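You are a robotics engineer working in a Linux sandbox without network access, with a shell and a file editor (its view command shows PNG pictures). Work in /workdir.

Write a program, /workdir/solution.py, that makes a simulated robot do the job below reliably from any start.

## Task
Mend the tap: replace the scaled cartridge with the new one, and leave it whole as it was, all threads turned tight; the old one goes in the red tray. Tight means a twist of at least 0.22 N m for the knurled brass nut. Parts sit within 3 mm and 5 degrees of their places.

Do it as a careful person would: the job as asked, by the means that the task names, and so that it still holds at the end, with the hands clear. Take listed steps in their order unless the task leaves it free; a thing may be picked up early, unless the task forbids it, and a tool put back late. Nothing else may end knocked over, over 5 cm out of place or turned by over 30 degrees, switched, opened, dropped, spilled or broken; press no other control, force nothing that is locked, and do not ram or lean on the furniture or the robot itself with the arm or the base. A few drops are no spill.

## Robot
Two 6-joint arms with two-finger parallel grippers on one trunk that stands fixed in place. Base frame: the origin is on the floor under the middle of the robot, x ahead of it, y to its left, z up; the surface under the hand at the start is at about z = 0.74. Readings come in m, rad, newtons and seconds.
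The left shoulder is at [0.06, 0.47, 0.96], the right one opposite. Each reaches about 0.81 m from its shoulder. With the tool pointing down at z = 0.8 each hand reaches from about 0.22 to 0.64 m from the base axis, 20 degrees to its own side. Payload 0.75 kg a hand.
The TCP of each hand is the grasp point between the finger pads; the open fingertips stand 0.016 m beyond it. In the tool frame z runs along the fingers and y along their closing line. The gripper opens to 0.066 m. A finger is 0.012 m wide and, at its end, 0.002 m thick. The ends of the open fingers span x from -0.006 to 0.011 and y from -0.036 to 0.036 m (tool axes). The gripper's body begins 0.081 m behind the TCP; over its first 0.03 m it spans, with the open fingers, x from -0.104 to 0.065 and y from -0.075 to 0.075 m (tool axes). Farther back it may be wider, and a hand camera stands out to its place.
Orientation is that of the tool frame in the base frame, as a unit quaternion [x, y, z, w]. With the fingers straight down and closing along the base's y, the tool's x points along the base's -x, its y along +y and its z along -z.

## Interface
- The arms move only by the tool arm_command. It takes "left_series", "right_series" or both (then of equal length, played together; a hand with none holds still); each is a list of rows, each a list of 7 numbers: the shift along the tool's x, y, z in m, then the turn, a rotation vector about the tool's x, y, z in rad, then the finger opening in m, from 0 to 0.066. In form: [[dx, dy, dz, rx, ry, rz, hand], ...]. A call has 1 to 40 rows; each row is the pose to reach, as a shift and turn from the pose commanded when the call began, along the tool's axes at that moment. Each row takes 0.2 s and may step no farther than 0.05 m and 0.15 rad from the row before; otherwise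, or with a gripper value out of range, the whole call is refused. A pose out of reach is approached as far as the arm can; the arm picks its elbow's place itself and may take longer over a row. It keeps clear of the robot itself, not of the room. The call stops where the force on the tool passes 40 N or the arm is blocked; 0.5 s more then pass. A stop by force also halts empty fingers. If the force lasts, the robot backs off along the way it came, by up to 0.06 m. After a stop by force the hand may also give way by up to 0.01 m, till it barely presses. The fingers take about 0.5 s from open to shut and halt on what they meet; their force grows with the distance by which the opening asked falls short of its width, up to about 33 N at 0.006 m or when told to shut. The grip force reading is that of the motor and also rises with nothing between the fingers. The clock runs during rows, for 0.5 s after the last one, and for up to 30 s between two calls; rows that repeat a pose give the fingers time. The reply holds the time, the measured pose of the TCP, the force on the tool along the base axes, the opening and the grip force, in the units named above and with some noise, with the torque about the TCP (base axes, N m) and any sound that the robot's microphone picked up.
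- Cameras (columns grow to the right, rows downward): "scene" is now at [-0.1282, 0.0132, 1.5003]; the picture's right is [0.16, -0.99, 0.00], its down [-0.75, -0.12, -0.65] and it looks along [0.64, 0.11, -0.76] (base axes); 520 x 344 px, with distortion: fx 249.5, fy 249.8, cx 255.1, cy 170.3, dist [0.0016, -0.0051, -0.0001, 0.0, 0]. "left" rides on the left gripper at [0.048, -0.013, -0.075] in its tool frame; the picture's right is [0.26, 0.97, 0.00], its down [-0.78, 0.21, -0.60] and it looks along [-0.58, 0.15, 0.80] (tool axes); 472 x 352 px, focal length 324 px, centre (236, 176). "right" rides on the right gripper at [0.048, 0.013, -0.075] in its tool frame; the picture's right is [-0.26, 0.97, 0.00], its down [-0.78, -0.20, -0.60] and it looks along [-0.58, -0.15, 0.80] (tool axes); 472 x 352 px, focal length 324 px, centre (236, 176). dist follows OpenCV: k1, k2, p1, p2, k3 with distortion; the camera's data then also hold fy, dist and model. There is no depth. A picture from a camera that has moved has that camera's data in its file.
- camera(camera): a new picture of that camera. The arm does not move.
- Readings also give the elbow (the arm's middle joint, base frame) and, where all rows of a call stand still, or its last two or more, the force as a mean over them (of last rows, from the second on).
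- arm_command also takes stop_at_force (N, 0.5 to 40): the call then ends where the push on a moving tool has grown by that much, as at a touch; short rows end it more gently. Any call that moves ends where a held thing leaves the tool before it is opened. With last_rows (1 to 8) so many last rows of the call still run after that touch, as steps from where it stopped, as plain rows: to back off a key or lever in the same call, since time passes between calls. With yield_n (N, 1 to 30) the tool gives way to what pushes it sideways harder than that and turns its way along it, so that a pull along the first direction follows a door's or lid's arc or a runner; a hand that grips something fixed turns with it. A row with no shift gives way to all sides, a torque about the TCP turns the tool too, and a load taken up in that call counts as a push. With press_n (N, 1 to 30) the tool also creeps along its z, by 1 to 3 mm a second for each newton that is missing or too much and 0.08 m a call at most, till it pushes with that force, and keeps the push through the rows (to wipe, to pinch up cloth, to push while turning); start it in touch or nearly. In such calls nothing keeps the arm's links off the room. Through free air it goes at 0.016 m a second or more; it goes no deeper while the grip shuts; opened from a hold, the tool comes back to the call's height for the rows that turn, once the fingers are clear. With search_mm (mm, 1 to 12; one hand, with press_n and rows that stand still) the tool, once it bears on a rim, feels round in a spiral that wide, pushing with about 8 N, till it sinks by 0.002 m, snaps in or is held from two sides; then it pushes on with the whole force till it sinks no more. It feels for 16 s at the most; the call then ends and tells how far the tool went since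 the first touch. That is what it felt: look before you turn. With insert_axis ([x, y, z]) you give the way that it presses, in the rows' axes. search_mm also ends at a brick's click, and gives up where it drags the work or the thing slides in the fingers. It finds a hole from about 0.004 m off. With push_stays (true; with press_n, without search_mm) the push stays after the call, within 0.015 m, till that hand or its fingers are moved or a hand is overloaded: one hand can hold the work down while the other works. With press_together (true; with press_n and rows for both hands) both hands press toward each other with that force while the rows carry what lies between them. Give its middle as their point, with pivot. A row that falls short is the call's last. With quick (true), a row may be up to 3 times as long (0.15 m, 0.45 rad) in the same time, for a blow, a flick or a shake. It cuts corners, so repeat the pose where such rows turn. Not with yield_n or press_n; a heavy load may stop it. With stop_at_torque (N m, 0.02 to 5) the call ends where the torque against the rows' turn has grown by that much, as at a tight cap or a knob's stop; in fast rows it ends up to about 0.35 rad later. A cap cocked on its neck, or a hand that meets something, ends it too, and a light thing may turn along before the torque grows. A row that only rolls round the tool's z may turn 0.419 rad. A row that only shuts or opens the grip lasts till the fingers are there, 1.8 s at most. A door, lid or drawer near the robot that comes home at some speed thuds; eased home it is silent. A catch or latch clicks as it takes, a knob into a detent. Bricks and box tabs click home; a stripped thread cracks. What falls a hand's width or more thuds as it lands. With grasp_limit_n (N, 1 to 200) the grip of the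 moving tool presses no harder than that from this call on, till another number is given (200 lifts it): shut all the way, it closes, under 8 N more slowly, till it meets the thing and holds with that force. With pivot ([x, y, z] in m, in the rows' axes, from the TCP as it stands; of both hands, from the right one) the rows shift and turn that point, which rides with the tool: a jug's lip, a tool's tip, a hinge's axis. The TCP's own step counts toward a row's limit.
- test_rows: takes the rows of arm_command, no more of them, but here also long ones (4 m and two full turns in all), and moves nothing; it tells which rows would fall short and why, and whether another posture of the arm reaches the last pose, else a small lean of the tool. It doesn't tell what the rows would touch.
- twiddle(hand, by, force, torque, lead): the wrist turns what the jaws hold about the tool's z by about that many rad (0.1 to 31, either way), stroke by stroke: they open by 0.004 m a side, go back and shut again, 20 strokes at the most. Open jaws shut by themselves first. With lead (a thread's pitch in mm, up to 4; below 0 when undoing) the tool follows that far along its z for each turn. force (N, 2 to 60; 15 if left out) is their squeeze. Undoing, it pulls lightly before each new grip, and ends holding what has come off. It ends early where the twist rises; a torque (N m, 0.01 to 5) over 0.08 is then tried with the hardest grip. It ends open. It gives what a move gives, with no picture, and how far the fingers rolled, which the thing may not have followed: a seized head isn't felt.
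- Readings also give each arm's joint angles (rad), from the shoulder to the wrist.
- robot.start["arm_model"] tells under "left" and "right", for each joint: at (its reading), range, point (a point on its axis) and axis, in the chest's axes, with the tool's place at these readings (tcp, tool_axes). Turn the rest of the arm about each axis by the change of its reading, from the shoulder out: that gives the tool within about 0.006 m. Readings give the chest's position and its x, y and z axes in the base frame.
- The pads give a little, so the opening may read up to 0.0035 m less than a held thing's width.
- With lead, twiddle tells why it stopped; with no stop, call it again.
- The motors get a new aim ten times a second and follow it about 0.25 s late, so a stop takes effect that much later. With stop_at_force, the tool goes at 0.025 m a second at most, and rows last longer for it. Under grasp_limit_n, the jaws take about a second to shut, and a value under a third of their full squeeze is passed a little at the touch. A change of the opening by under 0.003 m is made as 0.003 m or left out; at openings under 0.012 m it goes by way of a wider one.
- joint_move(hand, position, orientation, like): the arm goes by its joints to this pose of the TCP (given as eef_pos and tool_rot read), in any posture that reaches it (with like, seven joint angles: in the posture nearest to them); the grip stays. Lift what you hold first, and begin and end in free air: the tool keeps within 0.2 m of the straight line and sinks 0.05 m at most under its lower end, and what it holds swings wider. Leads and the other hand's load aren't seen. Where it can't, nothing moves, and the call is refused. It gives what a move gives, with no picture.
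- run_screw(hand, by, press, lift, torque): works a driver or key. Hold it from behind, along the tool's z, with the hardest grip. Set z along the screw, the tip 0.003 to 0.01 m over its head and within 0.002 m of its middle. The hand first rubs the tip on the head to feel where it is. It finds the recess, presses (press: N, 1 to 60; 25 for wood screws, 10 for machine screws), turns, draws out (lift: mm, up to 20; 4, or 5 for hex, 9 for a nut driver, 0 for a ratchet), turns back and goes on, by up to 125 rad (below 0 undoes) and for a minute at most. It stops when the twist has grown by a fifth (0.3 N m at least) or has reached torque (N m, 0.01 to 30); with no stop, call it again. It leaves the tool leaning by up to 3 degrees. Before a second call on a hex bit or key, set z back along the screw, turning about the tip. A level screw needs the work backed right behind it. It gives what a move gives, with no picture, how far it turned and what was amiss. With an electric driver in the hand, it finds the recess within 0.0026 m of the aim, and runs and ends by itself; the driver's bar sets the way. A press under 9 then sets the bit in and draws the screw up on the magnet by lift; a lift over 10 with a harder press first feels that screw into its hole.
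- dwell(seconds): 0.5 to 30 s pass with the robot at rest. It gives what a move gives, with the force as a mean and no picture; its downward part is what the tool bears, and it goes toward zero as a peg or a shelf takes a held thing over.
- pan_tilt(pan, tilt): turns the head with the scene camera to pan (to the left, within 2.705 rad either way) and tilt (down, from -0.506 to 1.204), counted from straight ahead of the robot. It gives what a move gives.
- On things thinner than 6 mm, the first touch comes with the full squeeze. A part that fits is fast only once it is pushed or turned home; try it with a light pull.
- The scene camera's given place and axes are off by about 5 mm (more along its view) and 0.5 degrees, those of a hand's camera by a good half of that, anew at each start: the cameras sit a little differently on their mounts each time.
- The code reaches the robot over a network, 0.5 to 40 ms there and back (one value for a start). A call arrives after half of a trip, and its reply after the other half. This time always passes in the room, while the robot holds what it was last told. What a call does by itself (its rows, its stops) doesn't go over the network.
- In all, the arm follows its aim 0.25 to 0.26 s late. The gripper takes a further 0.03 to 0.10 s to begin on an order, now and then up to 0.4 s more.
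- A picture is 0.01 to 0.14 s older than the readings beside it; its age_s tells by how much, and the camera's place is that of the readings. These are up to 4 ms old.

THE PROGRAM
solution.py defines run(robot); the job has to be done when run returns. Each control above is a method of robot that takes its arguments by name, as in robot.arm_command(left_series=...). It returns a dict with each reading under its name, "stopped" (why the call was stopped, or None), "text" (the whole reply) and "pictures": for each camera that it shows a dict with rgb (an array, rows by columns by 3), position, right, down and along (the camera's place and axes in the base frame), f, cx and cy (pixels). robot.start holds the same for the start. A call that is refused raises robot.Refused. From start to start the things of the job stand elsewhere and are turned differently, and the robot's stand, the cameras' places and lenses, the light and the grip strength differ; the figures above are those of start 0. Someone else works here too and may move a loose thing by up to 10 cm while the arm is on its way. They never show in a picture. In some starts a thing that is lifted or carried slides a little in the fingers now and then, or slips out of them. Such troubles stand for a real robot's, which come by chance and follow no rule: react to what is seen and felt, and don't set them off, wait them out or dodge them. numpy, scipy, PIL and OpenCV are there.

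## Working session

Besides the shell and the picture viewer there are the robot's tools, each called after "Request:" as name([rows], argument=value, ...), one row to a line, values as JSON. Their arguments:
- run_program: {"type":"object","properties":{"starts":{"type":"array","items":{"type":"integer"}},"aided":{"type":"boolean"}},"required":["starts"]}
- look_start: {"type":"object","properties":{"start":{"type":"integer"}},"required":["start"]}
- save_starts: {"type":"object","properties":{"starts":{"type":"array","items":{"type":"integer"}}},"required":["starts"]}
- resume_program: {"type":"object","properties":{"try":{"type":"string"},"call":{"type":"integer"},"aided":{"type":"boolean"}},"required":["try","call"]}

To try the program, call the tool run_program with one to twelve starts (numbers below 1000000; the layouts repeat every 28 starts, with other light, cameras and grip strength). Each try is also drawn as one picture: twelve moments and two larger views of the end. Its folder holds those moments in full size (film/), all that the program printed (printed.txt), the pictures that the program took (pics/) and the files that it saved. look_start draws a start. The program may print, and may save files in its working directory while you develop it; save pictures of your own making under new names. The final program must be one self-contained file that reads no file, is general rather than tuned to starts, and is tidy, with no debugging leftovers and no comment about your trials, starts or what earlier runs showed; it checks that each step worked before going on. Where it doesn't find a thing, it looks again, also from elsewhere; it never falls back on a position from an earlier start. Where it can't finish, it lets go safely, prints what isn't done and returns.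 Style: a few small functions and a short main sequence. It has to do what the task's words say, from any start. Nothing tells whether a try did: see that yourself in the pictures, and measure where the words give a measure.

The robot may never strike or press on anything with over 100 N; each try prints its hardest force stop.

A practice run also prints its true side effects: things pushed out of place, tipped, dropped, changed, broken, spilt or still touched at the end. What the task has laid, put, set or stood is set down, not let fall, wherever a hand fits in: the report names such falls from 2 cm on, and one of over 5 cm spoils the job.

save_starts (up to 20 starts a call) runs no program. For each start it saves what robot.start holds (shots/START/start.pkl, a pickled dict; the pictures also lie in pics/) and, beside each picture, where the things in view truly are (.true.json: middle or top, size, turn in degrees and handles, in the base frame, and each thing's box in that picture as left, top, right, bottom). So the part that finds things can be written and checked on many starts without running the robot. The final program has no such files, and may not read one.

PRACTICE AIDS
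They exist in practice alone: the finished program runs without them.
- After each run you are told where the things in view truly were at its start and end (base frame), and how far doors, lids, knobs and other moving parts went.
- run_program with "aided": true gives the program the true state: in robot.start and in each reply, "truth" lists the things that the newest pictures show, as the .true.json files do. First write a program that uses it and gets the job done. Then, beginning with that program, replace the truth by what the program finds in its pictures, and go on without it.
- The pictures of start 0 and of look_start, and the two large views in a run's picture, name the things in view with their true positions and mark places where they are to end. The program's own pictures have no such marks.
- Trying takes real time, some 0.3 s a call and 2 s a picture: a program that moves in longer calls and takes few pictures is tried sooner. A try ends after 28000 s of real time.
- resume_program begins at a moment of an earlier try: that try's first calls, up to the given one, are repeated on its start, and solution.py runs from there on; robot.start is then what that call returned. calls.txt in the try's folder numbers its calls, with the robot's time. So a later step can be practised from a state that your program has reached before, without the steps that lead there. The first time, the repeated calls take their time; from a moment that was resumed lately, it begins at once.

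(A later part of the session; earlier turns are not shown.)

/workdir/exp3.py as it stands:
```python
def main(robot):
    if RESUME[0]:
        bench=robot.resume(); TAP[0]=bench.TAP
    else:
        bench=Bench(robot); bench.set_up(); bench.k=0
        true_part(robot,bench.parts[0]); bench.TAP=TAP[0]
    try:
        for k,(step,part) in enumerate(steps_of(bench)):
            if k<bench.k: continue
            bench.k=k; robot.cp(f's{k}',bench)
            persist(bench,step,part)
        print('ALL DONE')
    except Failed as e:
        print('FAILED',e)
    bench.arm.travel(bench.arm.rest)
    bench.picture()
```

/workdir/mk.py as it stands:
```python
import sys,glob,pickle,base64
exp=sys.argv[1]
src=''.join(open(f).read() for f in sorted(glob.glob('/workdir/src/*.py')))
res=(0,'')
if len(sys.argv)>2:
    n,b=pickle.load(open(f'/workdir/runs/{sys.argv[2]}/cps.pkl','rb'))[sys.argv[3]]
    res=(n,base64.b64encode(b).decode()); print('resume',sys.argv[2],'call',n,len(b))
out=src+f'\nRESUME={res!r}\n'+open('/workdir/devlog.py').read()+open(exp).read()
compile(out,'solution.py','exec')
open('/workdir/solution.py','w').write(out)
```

```bash
cd /workdir; cat runs/023_start0/printed.txt | cut -c1-215 | grep -v '^  lower' 
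```

```text
calib left 8 161.0 0.2791708326305789 [-0.03  0.38 -0.24  0.37 -0.7   2.4 ] [-0.0038 -0.0013 -0.0035] [0.4157 0.0302 0.7416]
CP s0 22
STEP take_off lever
   SEEN see lever 0.68 p[ -0.2  -0.  114.2] yaw1.8 tilt[0.1 0.1] moved[-0.2 -0.   1.2] TRUTHERR[-0.2 -0.   0.7] 2 truetilt 0 call 25
at t50.0 p[ -0.   -0.6 132.5] tilt[0.  0.1] yaw1.8 F[ 2.8 -3.3  4.3] M[0.19 0.22 0.02] w66.1 ff0.1 err[ 0.2 -0.6 -0.7] [ 0.1 -0.  -0. ]
   SEEN see lever 0.66 p[ -0.4  -0.2 113.4] yaw1.4 tilt[0.3 0.1] moved[-0.2 -0.2 -0.8] TRUTHERR[-0.4 -0.2 -0.1] 1 truetilt 0 call 27
shut t51.5 p[ -0.   -0.5 131.6] tilt[0.  0.2] yaw1.8 F[-8.4  9.7  4.2] M[-0.27 -0.1  -0.02] w46.5 ff32.9 err[ 0.4 -0.2 -0.9] [ 0.2 -0.   0.4]
lift t55.2 p[ -0.4   0.1 171.3] tilt[-0.1  0.5] yaw1.8 F[ 0.2 -0.  -6.8] M[-0.25 -0.17 -0.03] w46.5 ff32.9 heard: pop
   SEEN hand lever 0.71 p[ 95.4 263.5 155.4] yaw-143.4 tilt[-0.4 -0.3] moved[-0.5 -0.2 -0.1] TRUTHERR[ 0.6  0.9 -0.1] -0 truetilt 0 call 34
   SEEN hand lever 0.72 p[ 95.4 263.5 155.4] yaw-143.5 tilt[-0.3 -0.4] moved[-0.5 -0.1 -0.1] TRUTHERR[ 0.6  1.  -0.1] -1 truetilt 0 call 34
   SEEN hand lever 0.75 p[ 95.2 263.4 155.2] yaw-144.0 tilt[ 0.1 -0.3] moved[-0.7 -0.2 -0.3] TRUTHERR[ 0.4  0.9 -0.3] -1 truetilt 0 call 34
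   SEEN see lever 0.69 p[ 97.5 263.6  -0.8] yaw-141.1 tilt[-0.  -0.1] moved[ 0.   0.2 -0. ] TRUTHERR[-0.1  1.  -0.3] -0 truetilt 0 call 46
CP s1 47
STEP take_off shroud
   SEEN see shroud 0.82 p[-1.2 -0.5 70.3] yaw0.1 tilt[0.3 0.1] moved[-1.2 -0.5  0.3] TRUTHERR[-1.2 -0.5 -0.2] 0 truetilt 0 call 50
at t89.2 p[ -1.4  -1.6 101.2] tilt[ 0.  -0.2] yaw-0.2 F[ 0.3 -1.2  4.5] M[ 0.24  0.1  -0.04] w65.5 ff0.0 err[-0.2 -1.1  0.9] [-0.2 -0.  -0.3]
   SEEN see shroud 0.71 p[-1.1 -0.4 69.5] yaw0.1 tilt[-0.  0.] moved[ 0.1  0.1 -0.8] TRUTHERR[-1.1 -0.4 -1. ] 0 truetilt 0 call 52
shut t90.7 p[-1.  -0.3 99.6] tilt[0. 0.] yaw0.3 F[-3.5  6.7  6.7] M[-0.25 -0.07  0.  ] w51.0 ff33.0 err[0.1 0.1 0.2] [ 0.  -0.   0.3]
lift t94.4 p[ -2.1  -0.6 142.6] tilt[-0.3  0.5] yaw0.4 F[-0.  -1.  -7.1] M[-0.27 -0.21 -0.03] w51.0 ff33.4 heard: pop
   SEEN hand shroud 0.84 p[ 24.7 323.7 145.6] yaw-17.2 tilt[-0.   0.3] moved[ 0.5 -0.3 -0.3] TRUTHERR[-0.3  0.7 -1.9] -0 truetilt 0 call 59
   SEEN hand shroud 0.84 p[ 24.7 323.7 145.6] yaw-17.2 tilt[-0.   0.4] moved[ 0.5 -0.4 -0.3] TRUTHERR[-0.3  0.7 -1.9] -0 truetilt 0 call 59
   SEEN hand shroud 0.85 p[ 24.6 323.7 145.6] yaw-17.2 tilt[-0.   0.4] moved[ 0.5 -0.4 -0.3] TRUTHERR[-0.4  0.7 -1.9] -0 truetilt 0 call 59
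   SEEN see shroud 0.84 p[ 25.8 323.8  -0.9] yaw-17.1 tilt[-0.  -0.1] moved[-0.2  0.3  1. ] TRUTHERR[-1.2  0.8 -1.4] -0 truetilt 0 call 72
CP s2 73
STEP unscrew nut
   SEEN see nut 0.84 p[ 1.1 -0.2 74.1] yaw-0.0 tilt[0.1 0. ] moved[ 1.1 -0.2  1.6] TRUTHERR[ 1.1 -0.2  1.6] -0 truetilt 0 call 76
at t130.4 p[  0.7  -1.8 100. ] tilt[ 0.3 -0.1] yaw159.8 F[ 1.8 -1.9  4.9] M[0.21 0.25 0.01] w66.1 ff0.1 err[-0.4 -1.7  1.9] [-0.1 -0.3 -0.1]
   SEEN see nut 0.77 p[ 0.9 -0.2 72.9] yaw-0.0 tilt[0.2 0.1] moved[-0.2 -0.1 -1.3] TRUTHERR[ 0.9 -0.2  0.4] -0 truetilt 0 call 78
again t131.5 p[ 0.9 -0.7 97.8] tilt[ 0. -0.] yaw159.8 F[-1.6  0.8  2.9] M[0.21 0.04 0.02] w66.1 ff0.0 err[-0.  -0.4  0.9] [-0.  -0.  -0.2]
shut t132.8 p[ 1.  -0.7 97.7] tilt[ 0.1 -0. ] yaw159.8 F[ 0.2 -1.5  4.2] M[ 0.38  0.19 -0.03] w45.6 ff32.8 err[ 0.1 -0.4  0.9] [-0.  -0.1 -0.2]
break t134.8 p[ 1.1 -0.4 97.8] tilt[0.1 0. ] yaw176.5 F[-4.4  5.4  9.1] M[-0.09 -0.29 -0.1 ] w45.6 ff33.0
stroke t140.5 p[ 0.1 -1.4 98.5] tilt[-0.2 -0.3] yaw97.3 F[ 5.7 -7.8 11.6] M[ 0.3   0.27 -0.06] w45.6 ff33.1
break t150.2 p[-0.7 -0.3 93.9] tilt[-0.4  0.1] yaw174.2 F[-7.8  8.5  2.9] M[-0.39 -0.13 -0.1 ] w45.6 ff32.7
stroke t155.9 p[ 0.1  0.2 94.5] tilt[-0.4  0.2] yaw95.3 F[-7.4  7.4  5.7] M[-0.25 -0.38 -0.08] w45.6 ff32.8
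break t165.1 p[ 0.1 -0.5 94. ] tilt[-0.3 -0.1] yaw174.4 F[-7.5  9.5  2.8] M[-0.33 -0.06 -0.06] w46.2 ff32.9
stroke t170.8 p[ 0.  -0.4 94.9] tilt[-0.4 -0.1] yaw95.0 F[-3.3  4.5  7.1] M[-0.11 -0.17 -0.04] w45.9 ff33.2
break t179.7 p[-0.2 -0.5 94.7] tilt[-0.4 -0.1] yaw174.4 F[-7.6  8.5  2.4] M[-0.29 -0.11 -0.08] w46.2 ff33.7
stroke t185.4 p[ 0.4 -0.7 95.2] tilt[-0.2 -0.1] yaw95.5 F[ 0.5 -2.7  8.4] M[-0.19 -0.28 -0.02] w46.2 ff32.7
pull t186.7 p[ -0.5   0.5 103.4] tilt[-0.5  0.2] yaw95.6 F[ 0.9 -0.2 -8.3] M[-0.27 -0.18  0.01] w46.2 ff32.7 err[-0.8  1.1  8.2] [0.3 0.3 0.1]
back t188.0 p[ 0.  -0.9 95.1] tilt[-0.4 -0.2] yaw95.6 F[ 1.2 -1.1  5.9] M[0.23 0.12 0.03] w46.2 ff33.0 err[-0.4 -0.2 -0.1] [-0.1  0.2  0.1]
   SEEN see nut 0.85 p[ 0.2 -1.1 78.3] yaw-0.0 tilt[0.  0.2] moved[-0.7 -0.9  0.9] TRUTHERR[ 0.2 -1.1  0.8] -106 truetilt 0 call 103
CP s3 104
STEP take_off nut
   SEEN see nut 0.87 p[-1.3 -0.5 78.5] yaw-0.1 tilt[ 0.3 -0.1] moved[-1.5  0.6  0.2] TRUTHERR[-1.3 -0.5  1. ] -106 truetilt 0 call 106
at t201.7 p[  1.5   0.3 104.4] tilt[0.4 0.1] yaw0.0 F[ 1.9 -2.6  4.1] M[ 0.2   0.2  -0.04] w64.1 ff0.1 err[2.8 0.8 1.9] [ 0.1 -0.4  0.1]
   SEEN see nut 0.86 p[-1.4 -0.6 77.3] yaw-0.1 tilt[ 0.1 -0.1] moved[-0.1 -0.1 -1.2] TRUTHERR[-1.4 -0.6 -0.2] -106 truetilt 0 call 108
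again t202.9 p[ -1.3  -1.3 102.2] tilt[0.1 0.1] yaw-0.4 F[ 3.4 -2.3  5. ] M[ 0.25  0.13 -0.01] w64.1 ff0.0 err[ 0.1 -0.7  1. ] [ 0.1 -0.1 -0.3]
shut t204.2 p[ -1.   -0.5 101.6] tilt[0.1 0.2] yaw-0.3 F[ 8.8 -8.9 13. ] M[ 0.45  0.17 -0.08] w45.9 ff33.0 err[0.4 0.1 0.3] [ 0.2 -0.1 -0.2]
lift t207.9 p[ -2.5  -0.5 143.1] tilt[-0.3  0.6] yaw-0.5 F[ 0.7 -0.8 -7.8] M[-0.26 -0.17  0.01] w45.9 ff32.6
   SEEN hand nut 0.85 p[-58.3 357.8 149. ] yaw-14.7 tilt[-0.3  0.1] moved[ 0.9 -0.9 -1.6] TRUTHERR[-1.3  0.8 -0.5] -107 truetilt 0 call 116
   SEEN hand nut 0.85 p[-58.3 357.7 149. ] yaw-14.7 tilt[-0.3  0.5] moved[ 1.  -1.  -1.6] TRUTHERR[-1.3  0.7 -0.5] -107 truetilt 0 call 116
   SEEN hand nut 0.85 p[-58.4 357.7 149. ] yaw-15.0 tilt[-0.3  0.4] moved[ 0.9 -1.  -1.5] TRUTHERR[-1.4  0.7 -0.5] -107 truetilt 0 call 116
   SEEN see nut 0.93 p[-58.2 359.2   0.1] yaw-15.0 tilt[-0.  -0.1] moved[-0.4  0.3  1.2] TRUTHERR[-2.2  0.2 -0.4] -108 truetilt 0 call 128
CP s4 129
STEP discard old cartridge
   SEEN see old cartridge 0.62 p[-0.3  0.1 59. ] yaw1.5 tilt[-0.2 -0. ] moved[-0.3  0.1 -1. ] TRUTHERR[-0.8  0.1 -1. ] 1 truetilt 0 call 134
at t242.2 p[ -2.   -2.2 126.8] tilt[ 0.  -0.5] yaw1.3 F[ 2.2 -2.8  3.9] M[ 0.26  0.27 -0.01] w26.9 ff0.1 err[-1.7 -2.3  0.8] [-0.5 -0.  -0.2]
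   SEEN see old cartridge 0.64 p[-0.9 -0.2 59.3] yaw0.4 tilt[ 0.2 -0.1] moved[-0.6 -0.3  0.3] TRUTHERR[-1.4 -0.2 -0.7] 0 truetilt 0 call 136
shut t243.8 p[ -1.6  -1.2 126.5] tilt[ 0.2 -0.1] yaw1.3 F[-11.8  13.6   0.9] M[-0.26 -0.11 -0.02] w7.8 ff33.3 err[-0.7 -1.   0.1] [-0.1 -0.2  0.9]
lift t247.5 p[ -3.2  -0.7 170. ] tilt[ 0.  -0.1] yaw1.4 F[ 0.2 -0.3 -7.3] M[-0.21 -0.22 -0.02] w7.8 ff32.9
   SEEN hand old cartridge 0.50 p[-61.9 193.5 107.7] yaw-40.7 tilt[-1.6  1.9] moved[ 2.2 -2.4 -0.3] TRUTHERR[ 1.  -0.5 -1.3] -1 truetilt 3 call 144
   SEEN hand old cartridge 0.52 p[-61.9 193.4 107.4] yaw-42.7 tilt[-1.4  2. ] moved[ 2.2 -2.5 -0.6] TRUTHERR[ 0.9 -0.7 -1.6] -3 truetilt 3 call 144
   SEEN hand old cartridge 0.51 p[-61.9 193.4 107.5] yaw-43.0 tilt[-1.4  2. ] moved[ 2.2 -2.5 -0.5] TRUTHERR[ 0.9 -0.7 -1.5] -3 truetilt 3 call 144
   SEEN see old cartridge 0.72 p[-63.2 196.6   3.3] yaw-37.7 tilt[-0.  0.] moved[-0.2  0.6  0.4] TRUTHERR[-0.4  0.6 -0.7] 1 truetilt 0 call 157
STEP discard old cartridge
CP s5 160
STEP put_on new cartridge
   SEEN scan False new cartridge 0.84 p[-124.1  -34.1    0.5] yaw-105.5 tilt[-0.1  0. ] moved[ 7.5 -0.7  0.5] TRUTHERR[-0.7 -0.5  0.5] 90 truetilt 0 call 165
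   SEEN scan True new cartridge 0.84 p[-124.7  -36.2    3. ] yaw160.4 tilt[-0.2 -0.3] moved[ 6.8 -2.8  3. ] TRUTHERR[-1.3 -2.6  3. ] -5 truetilt 0 call 167
   SEEN see new cartridge 0.90 p[-123.7  -35.2    1.6] yaw166.0 tilt[ 0.3 -0.1] moved[ 1.   1.  -1.3] TRUTHERR[-0.3 -1.6  1.6] 1 truetilt 0 call 170
at t293.2 p[-123.8  -36.7   71.2] tilt[ 0.1 -0.3] yaw76.1 F[ 1.7 -1.7  3.6] M[0.24 0.2  0.01] w26.9 ff0.1 err[-0.1 -1.5  2.6] [-0.3 -0.1  0.1]
   SEEN see new cartridge 0.87 p[-123.8  -34.7    0.5] yaw165.7 tilt[ 0.2 -0.1] moved[-0.1  0.5 -1.1] TRUTHERR[-0.4 -1.1  0.5] 1 truetilt 0 call 172
again t294.4 p[-124.4  -35.7   69. ] tilt[-0.  -0.2] yaw75.6 F[ 0.7 -3.   4.6] M[ 0.31  0.07 -0.01] w26.9 ff0.1 err[-0.6 -1.   1.5] [-0.2  0.  -0.1]
shut t295.7 p[-124.6  -35.8   69. ] tilt[-0.1 -0.3] yaw75.5 F[ 0.2 -1.6  3.4] M[ 0.17  0.04 -0.03] w7.8 ff32.5 err[-0.8 -1.1  1.5] [-0.3  0.1 -0.3]
lift t299.6 p[-124.   -35.4  112.8] tilt[-0.1 -0.2] yaw75.5 F[ 1.5 -1.9 -7.7] M[-0.19 -0.05 -0.01] w7.8 ff33.7
   SEEN hand new cartridge 0.61 p[ -2.    0.8 105.6] yaw-0.6 tilt[ 0.6 -0.4] moved[-0.3  0.4 -0.6] TRUTHERR[-0.5  0.8 -1.4] 0 truetilt 1 call 178
   SEEN hand new cartridge 0.61 p[ -2.1   0.7 105.6] yaw-1.3 tilt[ 0.7 -0.4] moved[-0.4  0.4 -0.6] TRUTHERR[-0.6  0.8 -1.4] -0 truetilt 1 call 178
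   SEEN hand new cartridge 0.61 p[ -2.1   0.7 105.4] yaw-1.2 tilt[ 0.8 -0.4] moved[-0.4  0.4 -0.8] TRUTHERR[-0.6  0.7 -1.6] -0 truetilt 1 call 178
   SEEN see new cartridge 0.84 p[ 0.5 -0.1 59.7] yaw1.3 tilt[-0.   0.1] moved[-0.6  1.6  1. ] TRUTHERR[ 0.   0.9 -0.3] 1 truetilt 0 call 195
CP s6 196
STEP put_on nut
   SEEN see nut 0.02 p[-63.1 359.1   0.8] yaw-14.9 tilt[0. 0.] moved[-4.8 -0.1  0.7] TRUTHERR[30.9 53.1  0.3] -107 truetilt 0 call 199
LOST t333.5 p[-57.  359.2  71.3] tilt[ 0.3 -0.1] yaw-14.9 F[ 1.3 -1.2  6.1] M[ 0.07  0.26 -0.02] w65.0 ff0.1
CP lost199 199
FAILED lost
```

View /workdir/runs/023_start0/film.png

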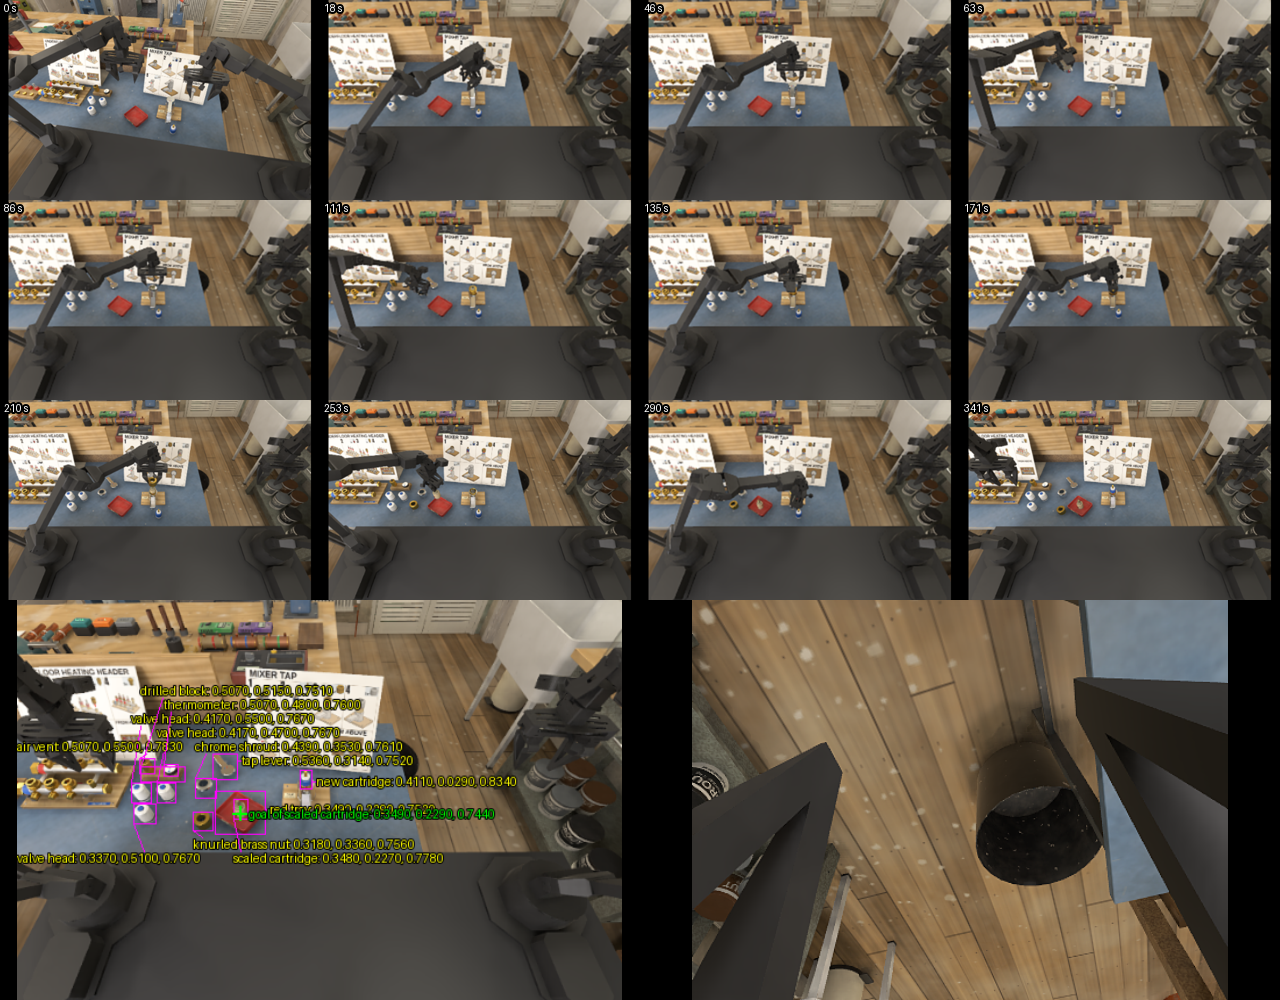

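```bash
cd /workdir; sed -i "/raise Failed('lost')  # DEV/d" src/g_skills.py; python3 mk.py exp3.py
```

```text
(no output)
```

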